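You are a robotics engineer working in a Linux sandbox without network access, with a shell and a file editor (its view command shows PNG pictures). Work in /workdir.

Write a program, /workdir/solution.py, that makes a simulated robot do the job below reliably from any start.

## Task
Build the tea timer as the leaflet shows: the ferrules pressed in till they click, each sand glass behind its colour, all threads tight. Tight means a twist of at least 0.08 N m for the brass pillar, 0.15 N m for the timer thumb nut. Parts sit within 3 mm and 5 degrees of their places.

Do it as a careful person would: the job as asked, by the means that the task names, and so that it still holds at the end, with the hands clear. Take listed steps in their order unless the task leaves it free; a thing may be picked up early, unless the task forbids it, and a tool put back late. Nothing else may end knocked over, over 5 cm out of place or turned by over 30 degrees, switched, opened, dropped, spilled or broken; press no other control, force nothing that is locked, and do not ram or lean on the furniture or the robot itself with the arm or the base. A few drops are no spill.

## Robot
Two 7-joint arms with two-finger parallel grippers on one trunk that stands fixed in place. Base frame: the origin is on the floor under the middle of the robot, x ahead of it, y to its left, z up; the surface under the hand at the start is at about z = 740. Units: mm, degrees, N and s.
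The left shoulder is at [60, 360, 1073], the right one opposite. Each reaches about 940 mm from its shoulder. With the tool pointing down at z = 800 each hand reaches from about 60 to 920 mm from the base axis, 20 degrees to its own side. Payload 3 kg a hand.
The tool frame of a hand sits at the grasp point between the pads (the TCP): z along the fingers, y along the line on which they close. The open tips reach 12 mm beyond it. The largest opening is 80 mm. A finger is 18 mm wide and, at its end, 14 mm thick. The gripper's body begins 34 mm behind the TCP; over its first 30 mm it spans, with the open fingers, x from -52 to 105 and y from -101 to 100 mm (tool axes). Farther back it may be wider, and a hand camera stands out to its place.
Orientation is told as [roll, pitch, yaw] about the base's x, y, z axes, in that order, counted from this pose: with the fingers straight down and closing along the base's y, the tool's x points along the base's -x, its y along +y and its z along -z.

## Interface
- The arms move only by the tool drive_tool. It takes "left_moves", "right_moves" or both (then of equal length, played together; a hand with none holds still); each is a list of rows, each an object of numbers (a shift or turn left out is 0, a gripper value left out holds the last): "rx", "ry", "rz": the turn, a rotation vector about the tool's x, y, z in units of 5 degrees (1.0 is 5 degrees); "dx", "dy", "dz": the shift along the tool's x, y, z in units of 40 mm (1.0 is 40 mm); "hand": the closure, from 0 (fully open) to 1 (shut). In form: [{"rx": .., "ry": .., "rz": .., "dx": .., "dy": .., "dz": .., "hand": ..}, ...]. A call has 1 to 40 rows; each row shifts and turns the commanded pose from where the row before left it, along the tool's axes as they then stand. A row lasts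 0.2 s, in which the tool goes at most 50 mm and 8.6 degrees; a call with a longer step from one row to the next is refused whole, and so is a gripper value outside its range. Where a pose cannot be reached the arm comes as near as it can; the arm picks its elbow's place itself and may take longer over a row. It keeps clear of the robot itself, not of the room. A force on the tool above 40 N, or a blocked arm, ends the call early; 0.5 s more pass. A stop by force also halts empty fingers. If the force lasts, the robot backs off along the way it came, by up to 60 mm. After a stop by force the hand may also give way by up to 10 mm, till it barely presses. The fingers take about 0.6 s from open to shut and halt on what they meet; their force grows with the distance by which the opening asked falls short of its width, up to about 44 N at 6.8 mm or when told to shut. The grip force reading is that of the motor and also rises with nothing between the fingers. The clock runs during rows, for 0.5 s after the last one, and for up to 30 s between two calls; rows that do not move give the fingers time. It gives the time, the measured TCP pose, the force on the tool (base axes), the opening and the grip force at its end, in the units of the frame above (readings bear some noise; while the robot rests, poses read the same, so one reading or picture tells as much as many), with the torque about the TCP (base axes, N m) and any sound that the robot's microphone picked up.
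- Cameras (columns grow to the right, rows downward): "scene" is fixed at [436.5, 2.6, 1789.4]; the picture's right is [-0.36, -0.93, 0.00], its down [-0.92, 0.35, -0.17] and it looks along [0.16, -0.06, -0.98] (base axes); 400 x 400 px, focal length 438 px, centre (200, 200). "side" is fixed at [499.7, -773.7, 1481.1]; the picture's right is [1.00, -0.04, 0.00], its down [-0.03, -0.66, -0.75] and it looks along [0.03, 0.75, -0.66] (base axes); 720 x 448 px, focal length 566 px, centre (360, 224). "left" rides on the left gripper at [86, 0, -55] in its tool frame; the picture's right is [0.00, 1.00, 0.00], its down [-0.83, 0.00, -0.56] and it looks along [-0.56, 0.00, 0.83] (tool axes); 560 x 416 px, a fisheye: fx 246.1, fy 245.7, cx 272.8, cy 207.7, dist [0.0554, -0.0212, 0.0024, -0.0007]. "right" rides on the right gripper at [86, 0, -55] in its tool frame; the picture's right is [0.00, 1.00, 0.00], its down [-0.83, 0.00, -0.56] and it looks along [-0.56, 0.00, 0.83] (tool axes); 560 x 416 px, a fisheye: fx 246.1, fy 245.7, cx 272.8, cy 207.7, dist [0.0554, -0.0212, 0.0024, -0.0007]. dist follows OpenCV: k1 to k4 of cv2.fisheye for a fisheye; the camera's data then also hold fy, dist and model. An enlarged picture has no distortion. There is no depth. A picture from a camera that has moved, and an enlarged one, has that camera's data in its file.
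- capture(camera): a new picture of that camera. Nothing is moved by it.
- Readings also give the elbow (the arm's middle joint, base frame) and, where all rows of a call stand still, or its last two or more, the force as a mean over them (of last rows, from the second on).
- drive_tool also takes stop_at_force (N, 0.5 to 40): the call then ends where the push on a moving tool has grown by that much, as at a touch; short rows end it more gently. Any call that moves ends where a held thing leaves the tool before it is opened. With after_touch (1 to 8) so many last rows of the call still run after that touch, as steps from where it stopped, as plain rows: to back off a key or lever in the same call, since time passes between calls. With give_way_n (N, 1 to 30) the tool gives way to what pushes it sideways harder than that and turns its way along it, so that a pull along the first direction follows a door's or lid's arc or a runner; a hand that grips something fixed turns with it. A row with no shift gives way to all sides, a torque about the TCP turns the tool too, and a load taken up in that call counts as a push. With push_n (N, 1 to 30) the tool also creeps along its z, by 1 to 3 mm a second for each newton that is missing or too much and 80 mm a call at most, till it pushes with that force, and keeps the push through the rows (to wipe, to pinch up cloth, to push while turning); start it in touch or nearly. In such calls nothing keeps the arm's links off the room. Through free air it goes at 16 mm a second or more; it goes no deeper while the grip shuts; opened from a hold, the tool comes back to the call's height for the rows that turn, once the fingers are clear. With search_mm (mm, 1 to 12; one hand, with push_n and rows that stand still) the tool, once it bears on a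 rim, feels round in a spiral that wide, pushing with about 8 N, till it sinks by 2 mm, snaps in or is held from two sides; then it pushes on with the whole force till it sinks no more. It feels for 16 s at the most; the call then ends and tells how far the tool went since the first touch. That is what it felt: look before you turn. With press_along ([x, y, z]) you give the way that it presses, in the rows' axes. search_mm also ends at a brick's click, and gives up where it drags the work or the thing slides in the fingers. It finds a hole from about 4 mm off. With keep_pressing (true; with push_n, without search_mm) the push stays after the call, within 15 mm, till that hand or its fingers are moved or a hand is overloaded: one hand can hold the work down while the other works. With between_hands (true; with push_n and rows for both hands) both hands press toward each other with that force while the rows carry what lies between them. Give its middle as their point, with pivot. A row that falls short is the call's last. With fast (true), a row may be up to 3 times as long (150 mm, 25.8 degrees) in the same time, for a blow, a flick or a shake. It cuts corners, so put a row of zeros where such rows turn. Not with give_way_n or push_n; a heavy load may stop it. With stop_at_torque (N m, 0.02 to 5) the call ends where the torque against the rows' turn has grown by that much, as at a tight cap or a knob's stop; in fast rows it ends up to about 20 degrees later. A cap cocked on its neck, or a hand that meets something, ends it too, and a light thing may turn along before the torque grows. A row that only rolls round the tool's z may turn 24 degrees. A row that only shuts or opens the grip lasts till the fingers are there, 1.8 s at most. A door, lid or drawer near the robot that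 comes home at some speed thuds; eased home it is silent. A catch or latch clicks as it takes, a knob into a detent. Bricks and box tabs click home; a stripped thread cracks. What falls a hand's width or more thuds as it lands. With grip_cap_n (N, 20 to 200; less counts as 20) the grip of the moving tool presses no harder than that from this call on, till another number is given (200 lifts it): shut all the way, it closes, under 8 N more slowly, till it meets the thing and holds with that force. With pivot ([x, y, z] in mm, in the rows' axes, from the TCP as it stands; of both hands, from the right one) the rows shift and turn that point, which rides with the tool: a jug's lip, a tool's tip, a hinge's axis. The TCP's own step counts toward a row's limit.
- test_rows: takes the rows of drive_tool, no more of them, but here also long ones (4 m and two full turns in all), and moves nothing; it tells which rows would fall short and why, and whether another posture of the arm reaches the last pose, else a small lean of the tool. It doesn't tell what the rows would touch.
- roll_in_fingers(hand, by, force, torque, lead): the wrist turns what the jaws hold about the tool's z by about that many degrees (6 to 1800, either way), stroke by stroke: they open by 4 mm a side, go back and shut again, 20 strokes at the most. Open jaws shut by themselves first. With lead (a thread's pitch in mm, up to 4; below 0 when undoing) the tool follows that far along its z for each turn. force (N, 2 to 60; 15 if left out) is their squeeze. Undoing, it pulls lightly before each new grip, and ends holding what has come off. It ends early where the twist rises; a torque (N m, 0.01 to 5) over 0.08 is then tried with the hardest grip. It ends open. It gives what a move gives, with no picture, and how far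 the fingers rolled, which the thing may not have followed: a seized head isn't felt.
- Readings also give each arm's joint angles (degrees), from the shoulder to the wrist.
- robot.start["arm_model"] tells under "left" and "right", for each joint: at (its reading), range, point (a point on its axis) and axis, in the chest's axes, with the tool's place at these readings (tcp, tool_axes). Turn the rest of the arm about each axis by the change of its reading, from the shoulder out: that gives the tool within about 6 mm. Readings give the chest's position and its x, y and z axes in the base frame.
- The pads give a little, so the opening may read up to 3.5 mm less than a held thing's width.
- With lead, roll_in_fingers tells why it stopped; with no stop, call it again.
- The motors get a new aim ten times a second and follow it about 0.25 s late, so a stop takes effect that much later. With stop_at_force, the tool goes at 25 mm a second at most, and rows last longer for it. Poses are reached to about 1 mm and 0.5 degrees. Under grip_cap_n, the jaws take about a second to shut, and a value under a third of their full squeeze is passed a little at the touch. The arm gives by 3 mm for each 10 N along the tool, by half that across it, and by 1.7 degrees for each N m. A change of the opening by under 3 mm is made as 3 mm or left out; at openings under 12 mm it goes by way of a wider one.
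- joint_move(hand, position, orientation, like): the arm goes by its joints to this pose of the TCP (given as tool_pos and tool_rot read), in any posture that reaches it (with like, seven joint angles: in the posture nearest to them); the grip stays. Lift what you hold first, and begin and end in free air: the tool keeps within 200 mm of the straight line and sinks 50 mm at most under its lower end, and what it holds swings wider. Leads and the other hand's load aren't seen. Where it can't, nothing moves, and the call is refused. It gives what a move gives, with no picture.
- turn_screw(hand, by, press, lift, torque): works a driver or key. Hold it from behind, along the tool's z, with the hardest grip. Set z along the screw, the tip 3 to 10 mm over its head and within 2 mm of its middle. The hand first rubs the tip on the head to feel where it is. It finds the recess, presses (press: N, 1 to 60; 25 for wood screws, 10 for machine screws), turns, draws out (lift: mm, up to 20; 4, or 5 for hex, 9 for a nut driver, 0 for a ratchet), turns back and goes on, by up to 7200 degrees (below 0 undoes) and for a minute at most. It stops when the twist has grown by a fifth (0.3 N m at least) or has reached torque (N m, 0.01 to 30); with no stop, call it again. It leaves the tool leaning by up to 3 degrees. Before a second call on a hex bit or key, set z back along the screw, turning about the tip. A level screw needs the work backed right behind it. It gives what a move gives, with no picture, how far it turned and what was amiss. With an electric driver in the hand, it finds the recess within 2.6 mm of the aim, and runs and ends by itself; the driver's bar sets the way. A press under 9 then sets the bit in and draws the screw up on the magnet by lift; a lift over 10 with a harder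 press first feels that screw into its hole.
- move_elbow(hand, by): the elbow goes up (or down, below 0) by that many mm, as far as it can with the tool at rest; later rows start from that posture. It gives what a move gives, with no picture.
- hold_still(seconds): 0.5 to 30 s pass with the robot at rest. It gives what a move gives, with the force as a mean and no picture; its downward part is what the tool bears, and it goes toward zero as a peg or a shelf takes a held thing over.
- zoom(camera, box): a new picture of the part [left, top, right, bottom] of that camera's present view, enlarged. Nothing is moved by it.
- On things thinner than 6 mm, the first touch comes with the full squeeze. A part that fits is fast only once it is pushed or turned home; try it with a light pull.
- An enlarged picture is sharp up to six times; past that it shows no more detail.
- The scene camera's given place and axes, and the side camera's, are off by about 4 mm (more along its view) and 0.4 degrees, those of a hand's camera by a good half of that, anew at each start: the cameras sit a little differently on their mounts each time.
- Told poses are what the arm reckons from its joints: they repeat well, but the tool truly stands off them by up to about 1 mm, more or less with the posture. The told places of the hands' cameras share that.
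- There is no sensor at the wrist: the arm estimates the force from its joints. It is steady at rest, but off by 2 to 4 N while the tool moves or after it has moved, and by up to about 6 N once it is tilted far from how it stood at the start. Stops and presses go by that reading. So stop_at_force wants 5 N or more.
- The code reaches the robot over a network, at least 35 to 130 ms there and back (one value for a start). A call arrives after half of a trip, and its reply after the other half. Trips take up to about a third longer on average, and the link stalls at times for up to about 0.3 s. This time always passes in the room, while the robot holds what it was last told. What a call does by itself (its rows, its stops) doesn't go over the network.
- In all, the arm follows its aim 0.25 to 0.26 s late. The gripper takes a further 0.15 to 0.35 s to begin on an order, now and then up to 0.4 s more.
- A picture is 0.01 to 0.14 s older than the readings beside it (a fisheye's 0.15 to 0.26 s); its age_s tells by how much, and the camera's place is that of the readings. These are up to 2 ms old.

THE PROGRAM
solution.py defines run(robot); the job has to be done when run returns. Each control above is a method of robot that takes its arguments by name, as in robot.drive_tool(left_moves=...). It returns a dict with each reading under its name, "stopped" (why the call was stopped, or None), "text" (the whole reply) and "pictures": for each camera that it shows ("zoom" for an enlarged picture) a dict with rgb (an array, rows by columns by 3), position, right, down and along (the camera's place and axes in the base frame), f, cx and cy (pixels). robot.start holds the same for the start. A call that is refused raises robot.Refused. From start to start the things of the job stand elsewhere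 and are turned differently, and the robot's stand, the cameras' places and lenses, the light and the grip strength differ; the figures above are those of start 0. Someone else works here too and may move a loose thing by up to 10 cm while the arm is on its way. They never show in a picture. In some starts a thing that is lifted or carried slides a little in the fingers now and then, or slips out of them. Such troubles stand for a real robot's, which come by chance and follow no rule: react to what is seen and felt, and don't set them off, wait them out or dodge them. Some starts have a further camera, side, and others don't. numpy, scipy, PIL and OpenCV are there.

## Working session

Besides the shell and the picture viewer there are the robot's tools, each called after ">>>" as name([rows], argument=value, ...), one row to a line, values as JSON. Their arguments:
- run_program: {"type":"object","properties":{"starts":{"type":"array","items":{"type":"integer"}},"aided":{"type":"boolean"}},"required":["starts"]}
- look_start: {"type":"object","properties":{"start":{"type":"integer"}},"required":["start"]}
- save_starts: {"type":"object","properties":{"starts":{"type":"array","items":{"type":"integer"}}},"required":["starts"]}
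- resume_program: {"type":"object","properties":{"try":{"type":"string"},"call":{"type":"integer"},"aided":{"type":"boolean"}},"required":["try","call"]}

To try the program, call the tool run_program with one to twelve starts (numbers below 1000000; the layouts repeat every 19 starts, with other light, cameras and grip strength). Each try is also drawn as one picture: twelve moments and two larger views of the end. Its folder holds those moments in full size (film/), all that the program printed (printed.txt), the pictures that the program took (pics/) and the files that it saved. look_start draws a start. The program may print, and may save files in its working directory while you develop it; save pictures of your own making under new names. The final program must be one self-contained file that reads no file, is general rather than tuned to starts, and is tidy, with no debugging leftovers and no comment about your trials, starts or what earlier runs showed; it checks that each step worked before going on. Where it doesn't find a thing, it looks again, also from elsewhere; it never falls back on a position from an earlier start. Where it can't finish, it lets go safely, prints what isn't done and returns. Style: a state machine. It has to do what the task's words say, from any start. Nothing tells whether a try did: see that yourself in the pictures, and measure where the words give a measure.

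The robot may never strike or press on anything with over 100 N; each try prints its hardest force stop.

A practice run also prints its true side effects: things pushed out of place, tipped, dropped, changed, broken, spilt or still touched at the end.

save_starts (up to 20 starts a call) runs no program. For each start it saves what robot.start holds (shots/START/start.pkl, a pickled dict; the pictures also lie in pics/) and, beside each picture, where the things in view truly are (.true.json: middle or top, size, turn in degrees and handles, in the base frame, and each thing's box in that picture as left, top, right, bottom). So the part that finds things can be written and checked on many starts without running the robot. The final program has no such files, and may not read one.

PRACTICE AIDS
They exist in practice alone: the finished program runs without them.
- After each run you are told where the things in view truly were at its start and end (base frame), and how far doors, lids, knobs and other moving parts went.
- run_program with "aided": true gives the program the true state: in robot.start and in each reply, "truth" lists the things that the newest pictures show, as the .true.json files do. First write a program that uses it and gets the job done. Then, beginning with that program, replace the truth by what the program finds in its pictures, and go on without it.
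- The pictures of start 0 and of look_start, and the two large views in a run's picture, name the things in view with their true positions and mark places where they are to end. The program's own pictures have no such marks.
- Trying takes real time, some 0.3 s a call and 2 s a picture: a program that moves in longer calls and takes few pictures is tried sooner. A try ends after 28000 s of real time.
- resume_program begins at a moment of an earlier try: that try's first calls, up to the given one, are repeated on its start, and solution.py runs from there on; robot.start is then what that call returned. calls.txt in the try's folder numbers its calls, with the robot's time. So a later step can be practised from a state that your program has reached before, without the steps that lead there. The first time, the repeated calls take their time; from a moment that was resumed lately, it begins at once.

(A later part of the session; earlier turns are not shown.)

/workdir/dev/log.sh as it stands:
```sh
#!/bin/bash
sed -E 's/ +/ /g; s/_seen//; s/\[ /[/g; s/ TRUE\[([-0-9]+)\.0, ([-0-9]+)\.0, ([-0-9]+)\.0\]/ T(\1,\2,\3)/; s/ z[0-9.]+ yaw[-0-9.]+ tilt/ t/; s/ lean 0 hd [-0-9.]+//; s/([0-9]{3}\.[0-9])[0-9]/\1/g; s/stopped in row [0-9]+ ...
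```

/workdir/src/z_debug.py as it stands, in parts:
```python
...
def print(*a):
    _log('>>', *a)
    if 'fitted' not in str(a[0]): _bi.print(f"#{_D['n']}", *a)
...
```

```bash
cd /workdir; python -c "
import cv2
im=cv2.imread('runs/017_start2/film.png'); print(im.shape)
h=im.shape[0]; cv2.imwrite('view/a.png', im[int(h*0.55):])"; dev/log.sh 017_start2 | awk '/choose: bar/{p=1} p' | grep -v -E 'asked|choose: [A-Z]' | cut -c1-150; dev/log.sh 017_start2 | grep asked | head -22 | cut -c1-110
```

```text
(1000, 1280, 3)
 #403 841s choose: bar 0 right cost 4 angles [0. 0. -18.56] open 50
 #406 base: [732.3 -82.3] 149.8 sc0.93 T(732,-83,756) z740.0 yaw150
 #410 standing: bar mid[483.4 -184.5 747.7] z740.2 T(484,-185,747) t0 sc0.94
 #418 glasses: True [0.99, 1.0, 0.91]
 #420 held: foot [0.73 0. 13.58] -> [0.35 0.09 13.6 ] turn [-0.01 -0.38 0.03] gap 35.8 mid[694.0 -147.2 909.9 ] sc0.65,0.65 T(694,-148,910) t0
 #423 871s bring: miss [0.05 -0.15 -0.2 ] off [-0.05 -0.15] lean 0.0
 #425 878s insert: INSPECT
 #430 base: [732.2 -82.42] 149.5 sc0.37 T(732,-83,756) z740.0 yaw150
 #430 sunk: bar mid[729.1 -87.49 851.1] z843.7 T(729,-88,852) t0 sc0.74
>> bar fitted
 #430 881s inspect: CHOOSE right
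 #430 881s choose: nut -78.0 right cost 5 angles [0. 0. 55.] open 35
 #434 standing: nut mid[492.6 -61.6 748.6] z740.2 T(493,-62,748) t0 sc0.85
 #442 base: [731.7 -82.59] 149.8 sc0.91 T(732,-83,756) z740.0 yaw150
 #444 held: foot [0.33 0. 15.53] -> [0.87 0.23 15.43] turn [-0.01 0.15 -0. ] gap 20.9 mid[796.9 -125.9 910.4] sc0.77,0.57 T(797,-127,910) t0
 #447 base: [731.6 -82.56] 149.9 sc0.91 T(732,-83,756) z740.0 yaw150
 #452 912s bring: miss [1. 0.83 0.33] off [-1. 0.83] lean 0.2
 #453 914 drive p[796.3, -127.7, 880.9] F[-0.3, 1.3, 2.2] gap 20.9 TOUCH row 8 
 #454 915s insert: INSPECT
 #459 base: [731.9 -82.47] 149.8 sc0.79 T(732,-83,756) z740.0 yaw150
 #459 sunk: nut mid[796.4 -126.7 873.3] z864.9 T(796,-128,873) t0 sc0.89
 #459 919s inspect: SCREW right
 #463 985 roll_ p[796.7, -127.4, 879.8] F[-0.2, -2.2, -1.0] gap 34.1 940.0 
 #464 1046 roll_ p[796.2, -128.3, 877.3] F[-1.6, 0.5, -0.3] gap 34.1 900.0 
 #465 1108 roll_ p[796.2, -128.4, 876.4] F[0.5, 0.1, 1.2] gap 33.9 633.0 TIGHT 
 #470 base: [731.8 -83.28] 150.2 sc0.77 T(732,-84,756) z740.0 yaw150
 #470 sunk: nut mid[796.4 -127.2 867.6] z859.1 T(796,-128,867) t0 sc0.88
>> nut fitted
 #470 1112s inspect: CHOOSE right
 #470 1112s choose: nut 78.0 right cost 2 angles [0. 0. 15.] open 35
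 #474 standing: nut mid[604.6 -384.0 748.5] z740.1 T(605,-384,748) t0 sc0.89
 #482 base: [732.6 -82.97] 150.1 sc0.99 T(732,-84,756) z740.0 yaw150
 #484 held: foot [0.27 0. 16.03] -> [0.64 0.71 15.97] turn [-0.08 0.02 -0. ] gap 21.1 mid[662.6 -48.73 910.3] sc0.75,0.67 T(663,-50,910) t1
 #487 base: [732.4 -83.31] 150.1 sc1.00 T(732,-84,756) z740.0 yaw150
 #492 1141s bring: miss [-0.46 -0.31 -0.43] off [0.46 -0.31] lean 0.4
 #493 1143 drive p[661.1, -50.5, 880.8] F[-3.5, -0.4, 1.0] gap 21.1 TOUCH row 8 
 #494 1144s insert: INSPECT
 #499 base: [732.4 -83.56] 150.4 sc0.97 T(732,-84,756) z740.0 yaw150
 #499 sunk: nut mid[661.4 -50.37 873.0] z864.6 T(661,-51,873) t0 sc0.97
 #499 1148s inspect: SCREW right
 #503 1215 roll_ p[661.1, -51.2, 878.1] F[-0.4, -0.3, -0.4] gap 34.2 950.0 
 #504 1276 roll_ p[661.3, -50.4, 876.2] F[-0.2, -0.1, 0.6] gap 34.2 900.0 
 #505 1336 roll_ p[661.1, -50.7, 875.1] F[-1.3, -1.7, 0.6] gap 33.9 544.0 TIGHT 
 #510 base: [732.5 -83.29] 150.4 sc0.97 T(732,-84,756) z740.0 yaw150
 #510 sunk: nut mid[661.6 -49.79 867.3] z858.9 T(661,-50,867) t0 sc0.97
>> nut fitted
 #510 1343s inspect: CHOOSE right
>> the tea timer is built
>> END t=1349 undone 0 surveys 1 mem 226MB
 asked [0.05 -0.32 -6.68] got [-0.3 -0.7 -6.5] ang [0.26 -0.23 -0.22]
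 asked [0.33 -0.11 -0.18] got [0. -0.1 -0.3] ang [0. 0.1 -0. ]
 asked [0.44 0.08 0.12] got [-0.1 0. 0. ] ang [0. 0. 0.]
 asked [0.54 0.08 0.12] got [1.3 0.7 -1.1] ang [0. 0. 0.]
 asked [0.33 0.29 -5.73] got [0. 0.1 -5.5] ang [-0.01 0.13 -0.06]
 asked [0.44 0.34 -0.23] got [0.5 0.8 -0.3] ang [0. 0. -0.]
 asked [-0.06 -0.46 0.07] got [0. 0. 0.1] ang [0. 0. 0.]
 asked [-0.06 -0.46 -0.03] got [0.4 -1.2 -0.6] ang [0. 0. -0.]
 asked [0.33 0.24 -5.34] got [0.6 0.4 -5.6] ang [-0.16 -0.19 -0.14]
 asked [-0.21 -0.22 0.27] got [0.2 0. 0.8] ang [0. 0. 0.]
 asked [-0.41 -0.22 -0.53] got [-0.6 -1.1 -0.4] ang [0. 0. -0.1]
 asked [0.19 0.89 -0.13] got [0.3 1. -0.5] ang [0.1 -0. 0.1]
 asked [0.32 -0.65 -6.2 ] got [0.5 -1. -6.6] ang [0.09 0.22 -0.13]
 asked [-0.18 0.26 0.4 ] got [0. 0. 0.] ang [0. 0. 0.]
 asked [-0.18 0.26 0.4 ] got [-0.4 0. 1.1] ang [0. 0. 0.]
 asked [0.22 0.26 -0.7 ] got [-0.5 0.6 -1.5] ang [0. 0. -0.]
 asked [-1. 0.75 -1.9 ] got [-1.1 0.6 -2.2] ang [-0.31 -0.08 0.47]
 asked [0.2 0.23 0.3 ] got [0.1 0. 0.1] ang [0. 0. -0.1]
 asked [0.09 0.23 0.2 ] got [0.2 0.3 1.1] ang [0. 0. -0.]
 asked [-0.12 1.13 -5.62] got [-0.1 1.6 -5.3] ang [-0.15 0.33 -0.06]
 asked [0.09 -0.54 -0.31] got [-0.1 0. 0.1] ang [-0.1 -0. 0. ]
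 asked [0.22 -0.52 -0.41] got [0.1 -0.9 -0.4] ang [0.1 0. 0. ]
```

View /workdir/view/a.png

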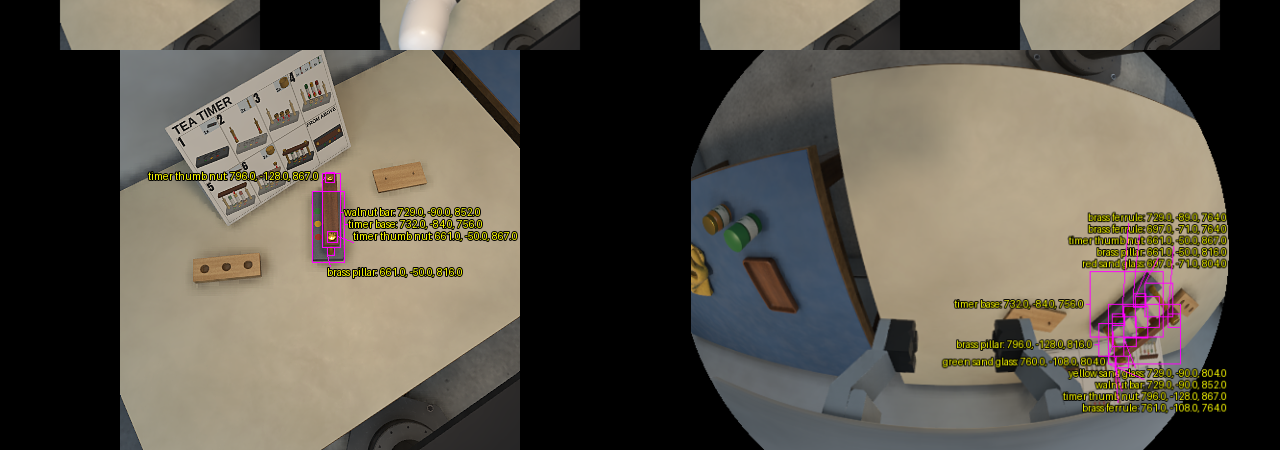

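```bash
cd /workdir; f() { dev/log.sh $1 | awk -v N=$2 '{ if (match($0,/#[0-9]+/)) n=substr($0,RSTART+1,RLENGTH-1)+0; if (n<=N) print }' | grep -E 'examine_views|lift|set_down|>>|test_rows|survey|standing: None' | sed -E 's/survey:.* ([a-z ]+\([^(]*\?\))/survey: \1/; s/survey: base.*/survey/; s/ leafl.*//' | cut -c1-150; }; f 017_start20 420; echo; f 017_start7 742; echo; f 017_start25 212
```

```text
 #23 31s survey
>> align: TEST DROP ferrule
 #113 189s survey: ferru(373,-54,749,l0?)
 #125 examine_views: ferrule mid[372.2 -53.05 753.6] z753.8 lean 91 hd 91.6 T(372,-52,754) t90 sc0.91 way 0.076
 #134 237s lift: left cost 9 at [372.1 -49.02 757.5 ] [0. -24. -88.4] gap 26.0
 #140 254s set_down: [420. 60. 740.] [-0.2 50.2 -65.3]
 #153 examine_views: ferrule mid[418.9 57.09 749. ] z740.0 T(418,58,749) t0 sc0.88 way 0.257
 #172 317s set_down: [420. 60. 740.] [0. -1.4 69.6]
>> TEST OK ferrule
>> align: TEST DROP nut
 #210 373s survey: nut(403,-248,748,l0?)
 #222 examine_views: nut mid[404.2 -246.3 748.5 ] z740.0 T(404,-246,748) t0 sc0.79 way 0.225
>> grasp: the part slipped out of the left hand
 #261 462s survey: nut(497,-230,748,l0?)
 #273 examine_views: nut mid[498.4 -229.8 751.1] z751.5 lean 92 hd 11.1 T(498,-229,751) t90 sc0.79 way 0.082
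 #281 500s lift: right cost 5 at [502.7 -229.0 757.5 ] [0. -24. 191.0] gap 21.0
 #288 522s set_down: [520. -260. 740.] [-0.1 49.8 -15.1]
 #301 examine_views: nut mid[523.4 -262.2 748.5 ] z740.0 T(523,-261,748) t0 sc0.84 way 0.223
>> grasp: the part slipped out of the right hand
 #337 597s survey: nut(524,-262,748,l0?)
 #349 examine_views: nut mid[523.6 -262.7 749.4] z741.0 lean 5 hd 72.8 T(523,-261,748) t0 sc0.80 way 0.224
 #367 656s set_down: [520. -260. 740.] [0.1 -0.6 30. ]
>> TEST OK nut
>> align: TEST DROP pillar
 #405 710s survey: pilla(628,-169,747,l90?) cpu8
 #417 examine_views: pillar mid[633.2 -112.3 748.8] z749.2 lean 90 hd 74.8 T(633,-111,749) t90 sc0.82
>> rescue: the fallen pillar cannot be reached

 #23 36s survey
>> align: TEST DROP nut
 #113 184s survey: nut(435,175,748,l0?) holde(661,372)
 #125 examine_views: nut mid[434.7 175.8 751.2 ] z751.0 lean 89 hd -116.9 T(434,176,751) t90 sc0.65 way 0.086
 #132 229s lift: left cost 69 at [434.7 175.8 757.5 ] [0. 0. 18.13] gap 23.5
 #138 246s set_down: [420. -160. 740.] [-0.1 -0.2 -74.7]
 #152 examine_views: nut mid[421.9 -160.4 751.1] z751.2 lean 91 hd 153.4 T(421,-160,751) t90 sc0.80 way 0.013
 #160 290s lift: right cost 4 at [417.8 -158.4 757.5 ] [0. 50. 153.3] gap 21.1
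 #167 310s set_down: [500. -180. 740.] [0. -23.8 34.8]
 #180 examine_views: nut mid[498.5 -181.3 748.5 ] z740.0 T(498,-181,748) t0 sc0.83 way 0.132
>> grasp: the part slipped out of the left hand
 #217 397s survey: nut(511,-166,748,l0?)
 #229 examine_views: nut mid[509.2 -168.1 751.2 ] z751.6 lean 93 hd 40.5 T(509,-167,751) t90 sc0.74 way 0.074
 #237 440s lift: right cost 5 at [512.6 -165.2 757.5 ] [0. 50. 40.47] gap 21.1
 #244 458s set_down: [500. -180. 740.] [0.1 -24. 34.9]
 #257 examine_views: nut mid[498.2 -181.7 748.5 ] z740.0 T(498,-181,748) t0 sc0.82 way 0.213
 #276 522s set_down: [420. -160. 740.] [0. 0.5 -75.1]
>> TEST OK nut
>> align: TEST DROP ferrule
 #314 581s survey: nut(605,75,765,l0?) cpu6
 #326 examine_views: ferrule mid[498.2 203.0 749. ] z740.0 T(498,203,749) t0 sc0.70 way 0.196
 #338 examine_views: None sc0.34 T(641,246,748) t0
>> examine: no nut lies where one was thought to be
 #363 665s survey: nut(421,-161,748,l0?)
 #375 examine_views: nut mid[420.1 -161.3 748.5 ] z740.0 T(420,-161,748) t0 sc0.83 way 0.205
>> grasp: the part slipped out of the right hand
 #411 745s survey: ferru(439,196,749,l0?) holde(661,372)
 #423 examine_views: ferrule mid[441.4 194.0 749. ] z740.0 T(441,195,749) t0 sc0.73 way 0.262
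 #440 806s set_down: [440. 80. 740.] [0.1 -0.5 -55. ]
>> TEST OK ferrule
>> align: TEST DROP ferrule
 #479 871s survey: ferru(435,15,757,l0?) cpu6
 #491 examine_views: ferrule mid[437.7 15.76 753.5] z753.6 lean 90 hd 88.0 T(437,16,754) t90 sc0.70 way 0.085
 #498 917s lift: left cost 78 at [437.7 15.76 757.5 ] [0. 0. -106.9] gap 26.2
 #504 932s set_down: [440. 80. 740.] [-0.1 -0.2 -54.9]
 #517 examine_views: ferrule mid[437.8 82.66 753.4] z753.5 lean 90 hd 124.0 T(438,83,753) t90 sc0.74 way 0.015
 #525 975s lift: left cost 5 at [435.5 86.14 757.5 ] [0. -24. -56.02] gap 26.2
 #532 994s set_down: [440. 80. 740.] [-0.1 49.9 29.8]
 #545 examine_views: ferrule mid[441.5 80.66 749. ] z740.0 T(441,81,749) t0 sc0.73 way 0.261
>> grasp: the part slipped out of the right hand
 #583 1081s survey: ferru(411,104,749,l0?) holde(661,372)
 #595 examine_views: ferrule mid[411.3 103.6 749. ] z740.0 T(411,104,749) t0 sc0.63 way 0.196
 #615 1151s set_down: [580. -160. 740.] [0. -0.2 39.7]
>> TEST OK ferrule
>> align: TEST DROP red glass
 #654 1212s survey: g(649,220,752,l90?) cpu8
 #666 examine_views: red glass mid[609.2 196.6 750.2] z750.0 lean 90 hd -149.3 T(608,197,750) t90 sc0.39 way 0.001
>> rescue: the fallen red glass cannot be reached
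 #691 1273s survey: g(649,220,752,l90?) cpu9
 #703 examine_views: None sc0.30 T(608,197,750) t90
>> examine: no red glass lies where one was thought to be
 #728 1338s survey: g(566,175,752,l90?) cpu6
 #740 examine_views: None sc0.34 T(608,197,750) t90
>> examine: no red glass lies where one was thought to be

 #23 31s survey
>> align: TEST DROP bar
 #116 176s survey
>> grasp: the bar is not in the fingers
 #153 240s survey: bar(887,-194,831,l30?) cpu8
 #165 examine_views: None sc0.04 T(639,-141,758) t90
>> examine: no bar lies where one was thought to be
 #189 298s survey
 #197 standing: None sc0.31
 #210 examine_views: None sc0.33 T(639,-141,758) t90
>> examine: no bar lies where one was thought to be
```

```bash
cd /workdir; ls; wc -l src/*; cat src/mk.sh; cat src/a_head.py src/b_vision.py
```

```text
dev
pics
runs
shots
solution.py
src
src_v1
start0
view
   57 src/a_head.py
  239 src/b_vision.py
  423 src/c_kit.py
  167 src/d_arm.py
  294 src/e_plan.py
  458 src/f_job.py
    4 src/mk.sh
  107 src/z_debug.py
 1749 total
#!/bin/bash
cd /workdir/src
if [ "$1" = final ]; then cat [a-f]_*.py > ../solution.py; else cat [a-f]_*.py z_debug.py $1 > ../solution.py; fi
python -c "import ast;ast.parse(open('/workdir/solution.py').read())"; wc -l ../solution.py
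"""Builds the tea timer: pillars, ferrules, sand glasses, bar and thumb nuts.

All lengths are in mm, angles in degrees, and places in the robot's base frame.
"""
import enum
import itertools
import math
from dataclasses import dataclass

import cv2
import numpy as np
from scipy.ndimage import gaussian_filter1d
from scipy.optimize import least_squares
from scipy.spatial.transform import Rotation

UP = np.array([0.0, 0.0, 1.0])
TOOL_DOWN = np.diag([-1.0, 1.0, -1.0])
TABLE = 740.0
WORK_AREA = np.array([[260.0, -560.0], [940.0, 560.0]])


def unit(v):
    return v / np.linalg.norm(v, axis=-1, keepdims=True)


def at_height(p, z):
    return np.array([p[0], p[1], z], float)


def apart(a, b):
    """Level distance between two points."""
    return math.hypot(a[0] - b[0], a[1] - b[1])


def wrap(angle, period=360.0):
    return (angle + period / 2) % period - period / 2


def turn(vector):
    """Rotation matrix of a rotation vector in degrees."""
    return Rotation.from_rotvec(vector, degrees=True).as_matrix()


def turn_vector(matrix):
    return Rotation.from_matrix(matrix).as_rotvec(degrees=True)


def about_z(angle):
    return turn(np.multiply.outer(angle, UP))


def heading(v):
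    return math.degrees(math.atan2(v[1], v[0]))


def grid(*axes):
    return np.stack(np.meshgrid(*axes, indexing="ij"), -1).reshape(-1, len(axes))


# ---------------------------------------------------------------- pictures

def ramp(x, low, high):
    return np.clip((x - low) / (high - low), 0.0, 1.0)


# How much a pixel looks like a material, from its log lightness, yellowness
# and redness against the table's.
MATERIALS = {
    "brass": lambda l, y, r: ramp(y, 0.15, 0.5) * ramp(r, -0.3, -0.1),
    "yellow": lambda l, y, r: ramp(y, 0.1, 0.5) * ramp(r, -0.3, -0.1),
    "green": lambda l, y, r: ramp(-r, 0.12, 0.35),
    "red": lambda l, y, r: ramp(r - 0.5 * np.maximum(y, 0), 0.15, 0.45),
    "walnut": lambda l, y, r: ramp(r, 0.05, 0.2) * ramp(-y, -0.5, -0.3) * ramp(-l, 0.1, 0.4),
    "beech": lambda l, y, r: ramp(y, 0.04, 0.15) * ramp(r, 0.02, 0.1) * ramp(l, -0.8, -0.55),
    "paper": lambda l, y, r: ramp(-y, 0.0, 0.1),
    "slate": lambda l, y, r: ramp(-y, 0.02, 0.12) * ramp(-l, 0.05, 0.3),
}


class Camera:
    """A pinhole or fisheye camera, from a picture's data."""

    def __init__(self, picture):
        self.f = np.array([picture["f"], picture.get("fy", picture["f"])], float)
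        self.centre = np.array([picture["cx"], picture["cy"]], float)
        self.dist = picture["dist"] if picture.get("model") == "fisheye" else None
        self.size = np.array(picture["rgb"].shape[1::-1])
        self.eye = np.array(picture["position"], float)
        self.axes = np.array([picture[k] for k in ("right", "down", "along")], float)

    def project(self, points):
        local = (points - self.eye) @ self.axes.T
        across, depth = local[..., :2], local[..., 2:]
        if self.dist is None:
            return self.centre + self.f * across / np.maximum(depth, 1e-3)
        radius = np.linalg.norm(across, axis=-1, keepdims=True) + 1e-9
        angle = np.arctan2(radius, depth)
        bent = angle * np.polyval([*self.dist[::-1], 1.0], angle ** 2)
        return self.centre + self.f * across * bent / radius


class View(Camera):
    """A picture in which points of the room can be looked up.

    `white` is the table's tone in this camera; `hand` is the TCP, the tool's axes
    and the opening, for a camera that rides on a hand.
    """

    def __init__(self, picture, white=None, hand=None):
        super().__init__(picture)
        self.hand, self.maps, self.told = hand, {}, (self.eye, self.axes)
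        rgb = cv2.GaussianBlur(picture["rgb"].astype(np.float32), (0, 0), 0.7)
        red, green, blue = np.moveaxis(np.log(rgb + 10), -1, 0)
        self.tones = np.stack([green, green - blue, red - green], -1)
        self.white = self.table_tone() if white is None else white

    def remount(self, mount):
        """Corrects the camera's told place by a shift and a turn in the tool's axes."""
        tool = self.hand[1]
        self.eye = self.told[0] + tool @ mount[:3]
        self.axes = self.told[1] @ turn(tool @ mount[3:]).T
        return self

    def pixels(self, points):
        """Row and column of each point, and whether the picture can show it."""
        u = self.project(points)
        shown = ((u >= 0) & (u < self.size)).all(-1)
        if self.dist is not None:
            shown &= np.linalg.norm((u - self.centre) / self.f, axis=-1) < 1.1
        if self.hand is not None:
            tcp, tool, gap = self.hand
            eye, local = (self.eye - tcp) @ tool, (points - tcp) @ tool
            share = (eye[0] - 9) / np.maximum(eye[0] - local[..., 0], 1e-3)
            y = np.abs(eye[1] + share * (local[..., 1] - eye[1]))
            z = eye[2] + share * (local[..., 2] - eye[2])
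            finger = (z < 14) & (y > 0.42 * gap - 1) & (y < gap / 2 + 32)
            shown &= (share > 1) | ~(finger | (z < -28))
        u = np.clip(u, 0, self.size - 1).astype(int)
        return u[..., 1], u[..., 0], shown

    def tones_at(self, points):
        return self.tones[self.pixels(points)[:2]]

    def table_tone(self):
        spots = grid(np.arange(350, 820, 10.0), np.arange(-450, 450, 10.0), [TABLE])
        row, column, shown = self.pixels(spots)
        return np.median(self.tones[row[shown], column[shown]], axis=0)

    def sample(self, material, points):
        if material not in self.maps:
            gain = 1.6 if self.white[0] > math.log(255) else 1.0  # overexposure washes colours out
            tones = (self.tones - self.white) * [1.0, gain, gain]
            self.maps[material] = MATERIALS[material](*np.moveaxis(tones, -1, 0))
        row, column, shown = self.pixels(points)
        return self.maps[material][row, column], shown


# ---------------------------------------------------------------- shapes

@dataclass
class Solid:
    """An upright cylinder (size = radius) or box (size = half sides) in a thing's frame."""
    material: str
    size: object
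    low: float
    high: float
    at: tuple = (0.0, 0.0)
    edges: str = "low high sides"

    @property
    def middle(self):
        return np.array([*self.at, (self.low + self.high) / 2])

    def outline(self, eye):
        """Points of the silhouette from each eye, their outward directions, and which count."""
        eye = eye - [*self.at, 0.0]
        if np.isscalar(self.size):
            normal = about_z(np.arange(0, 360, 15.0))[:, :, 0]
            ring = self.size * normal
        else:
            steps = np.linspace(-0.85, 0.85, 6)
            ring = np.array([p for s in (1, -1) for t in steps for p in ((s, t, 0), (t, s, 0))])
            normal = np.trunc(ring)
            ring = ring * [*self.size, 0.0]
        faces_eye = eye @ normal.T > (ring * normal).sum(1)
        points, outward, counts = [], [], []
        for name, z, sign in (("low", self.low, -1), ("high", self.high, 1)):
            if name in self.edges:
                points.append(np.broadcast_to(ring + z * UP, faces_eye.shape + (3,)))
                sight = unit(points[-1] - eye[:, None])
                across = unit(np.cross(sight, np.cross(UP, normal)))
                side = np.sign((across * (normal + sign * UP)).sum(-1, keepdims=True))
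                outward.append(across * side)
                counts.append(faces_eye != (sign * (eye[:, 2:] - z) > 0))
        if np.isscalar(self.size) and self.high > self.low and "sides" in self.edges:
            distance = np.hypot(eye[:, 0], eye[:, 1])
            spread = np.arccos(np.minimum(self.size / distance, 1.0))
            heights = np.linspace(self.low, self.high, 2 + min(int(self.high - self.low) // 4, 8))
            for sign in (1, -1):
                angle = np.arctan2(eye[:, 1], eye[:, 0]) + sign * spread
                radial = np.stack([np.cos(angle), np.sin(angle), 0 * angle], -1)[:, None]
                points.append(self.size * radial + heights[:, None] * UP)
                outward.append(np.broadcast_to(radial, points[-1].shape))
                counts.append(np.broadcast_to((distance > self.size)[:, None], points[-1].shape[:2]))
        return (np.concatenate(points, 1) + [*self.at, 0.0], np.concatenate(outward, 1),
                np.concatenate(counts, 1))


def contrast(views, solids, places, axes, margins):
    """For each pose, how well the solids' outlines part their material from the rest (0 to 1)."""
    axes = np.broadcast_to(axes, (len(places), 3, 3))
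    total, seen, due = np.zeros((3, len(places)))
    for view in views:
        eye = np.einsum("nij,ni->nj", axes, view.eye - places)
        weight = view.f[0] / np.linalg.norm(eye, axis=1)
        most = 0
        for solid in solids:
            points, outward, counts = solid.outline(eye)
            points = points @ axes.transpose(0, 2, 1) + places[:, None]
            outward = outward @ axes.transpose(0, 2, 1)
            for margin in margins:
                inner, shown = view.sample(solid.material, points - margin * outward)
                outer, also = view.sample(solid.material, points + margin * outward)
                used = counts & shown & also
                total += weight * ((inner - outer) * used).sum(1)
                seen += weight * used.sum(1)
                most = most + counts.sum(1)
        due = np.maximum(due, weight * most)
    return total / (np.maximum(seen, 0.6 * min(len(views), 2.2) * due) + 1e-9)


def edge_offsets(view, solid, place, axes, reach):
    """Outline points of a posed solid, their outward directions, how far out the
    picture's edge lies within `reach`, and how clear that edge is."""
    points, outward, counts = solid.outline(((view.eye - place) @ axes)[None])
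    points, outward = points[counts] @ axes.T + place, outward[counts] @ axes.T
    pixel = np.linalg.norm(place + axes[:, 2] * solid.high - view.eye) / view.f[0]
    steps = np.linspace(-1, 1, 41) * max(reach, 3 * pixel)
    values, shown = view.sample(solid.material, points[:, None] + steps[:, None] * outward[:, None])
    drop = -np.gradient(gaussian_filter1d(values, 2.0, axis=1), axis=1)
    peak = np.argmax(drop * (1 - 0.3 * np.linspace(-1, 1, 41) ** 2), axis=1)
    near = np.maximum(drop, 0) * (np.abs(np.arange(41) - peak[:, None]) <= 6)
    clear = near.sum(1) * shown.all(1) * (np.abs(peak - 20) < 18)
    return points, outward, near @ steps / (near.sum(1) + 1e-9), clear / max(0.3, pixel)


def fit(views, solids, place, axes, doubt, reach=4.0, frame=np.eye(3), about=0.0):
    """Fits a pose to the edges in the views; returns place, axes and contrast.

    `doubt` holds the likely errors of the given pose, along and about the axes of
    `frame`; turns are about the point of its axis at height `about`.
    """
    scale = np.kron(np.eye(2), frame) * np.r_[doubt[:3], np.radians(doubt[3:])]
    state = np.zeros(6)
    for reach in np.geomspace(reach, 0.8, 6):
        middle = place + about * axes[:, 2]
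        found = [edge_offsets(v, s, place, axes, reach) for v in views for s in solids]
        points, outward, offset, clear = (np.concatenate(part) for part in zip(*found))
        slope = np.c_[outward, np.cross(points - middle, outward)] @ scale
        step = np.zeros(6)
        for _ in range(4):
            weight = clear ** 2 / (1 + ((offset - slope @ step) / (0.35 * reach)) ** 2) ** 2
            step = np.linalg.solve((slope.T * weight) @ slope + np.eye(6),
                                   (slope.T * weight) @ offset - state)
        state += step
        move = scale @ step
        axes = turn(np.degrees(move[3:])) @ axes
        place = middle + move[:3] - about * axes[:, 2]
    margin = max(0.8, 1.5 * min(np.linalg.norm(place - v.eye) / v.f[0] for v in views))
    return place, axes, contrast(views, solids, place[None], axes, (margin,))[0]


def likeness(views, material, points, least_views=1):
    """For each point, the share of the views showing it in which it looks like the material."""
    values, shown = zip(*(view.sample(material, points) for view in views))
    return (np.array(values) * shown).sum(0) / np.maximum(np.sum(shown, 0), least_views)


def best_poses(views, solids, places, axes, most, spacing, margin):
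    """Those of the given poses that match the views best and lie apart; best first."""
    scores = np.concatenate([[]] + [contrast(views, solids, places[i:i + 2000], axes[i:i + 2000], (margin,))
                                    for i in range(0, len(places), 2000)])
    found = []
    while len(found) < most and len(scores) and scores.max() > 0.1:
        best = np.argmax(scores)
        found.append((places[best], axes[best], scores[best]))
        scores = scores * (np.linalg.norm(places - places[best], axis=1) > spacing)
    return found


def search(views, solids, spots, poses, most, spacing, margin=3.5):
    """The best places among `spots`, each tried in all of `poses`; best first."""
    inside = poses @ solids[0].middle
    spots = spots[likeness(views, solids[0].material, spots + inside[0] * UP) > 0.4]
    places = (spots[:, None] - inside * [1, 1, 0]).reshape(-1, 3)
    return best_poses(views, solids, places, np.tile(poses, (len(spots), 1, 1)), most, spacing, margin)
```

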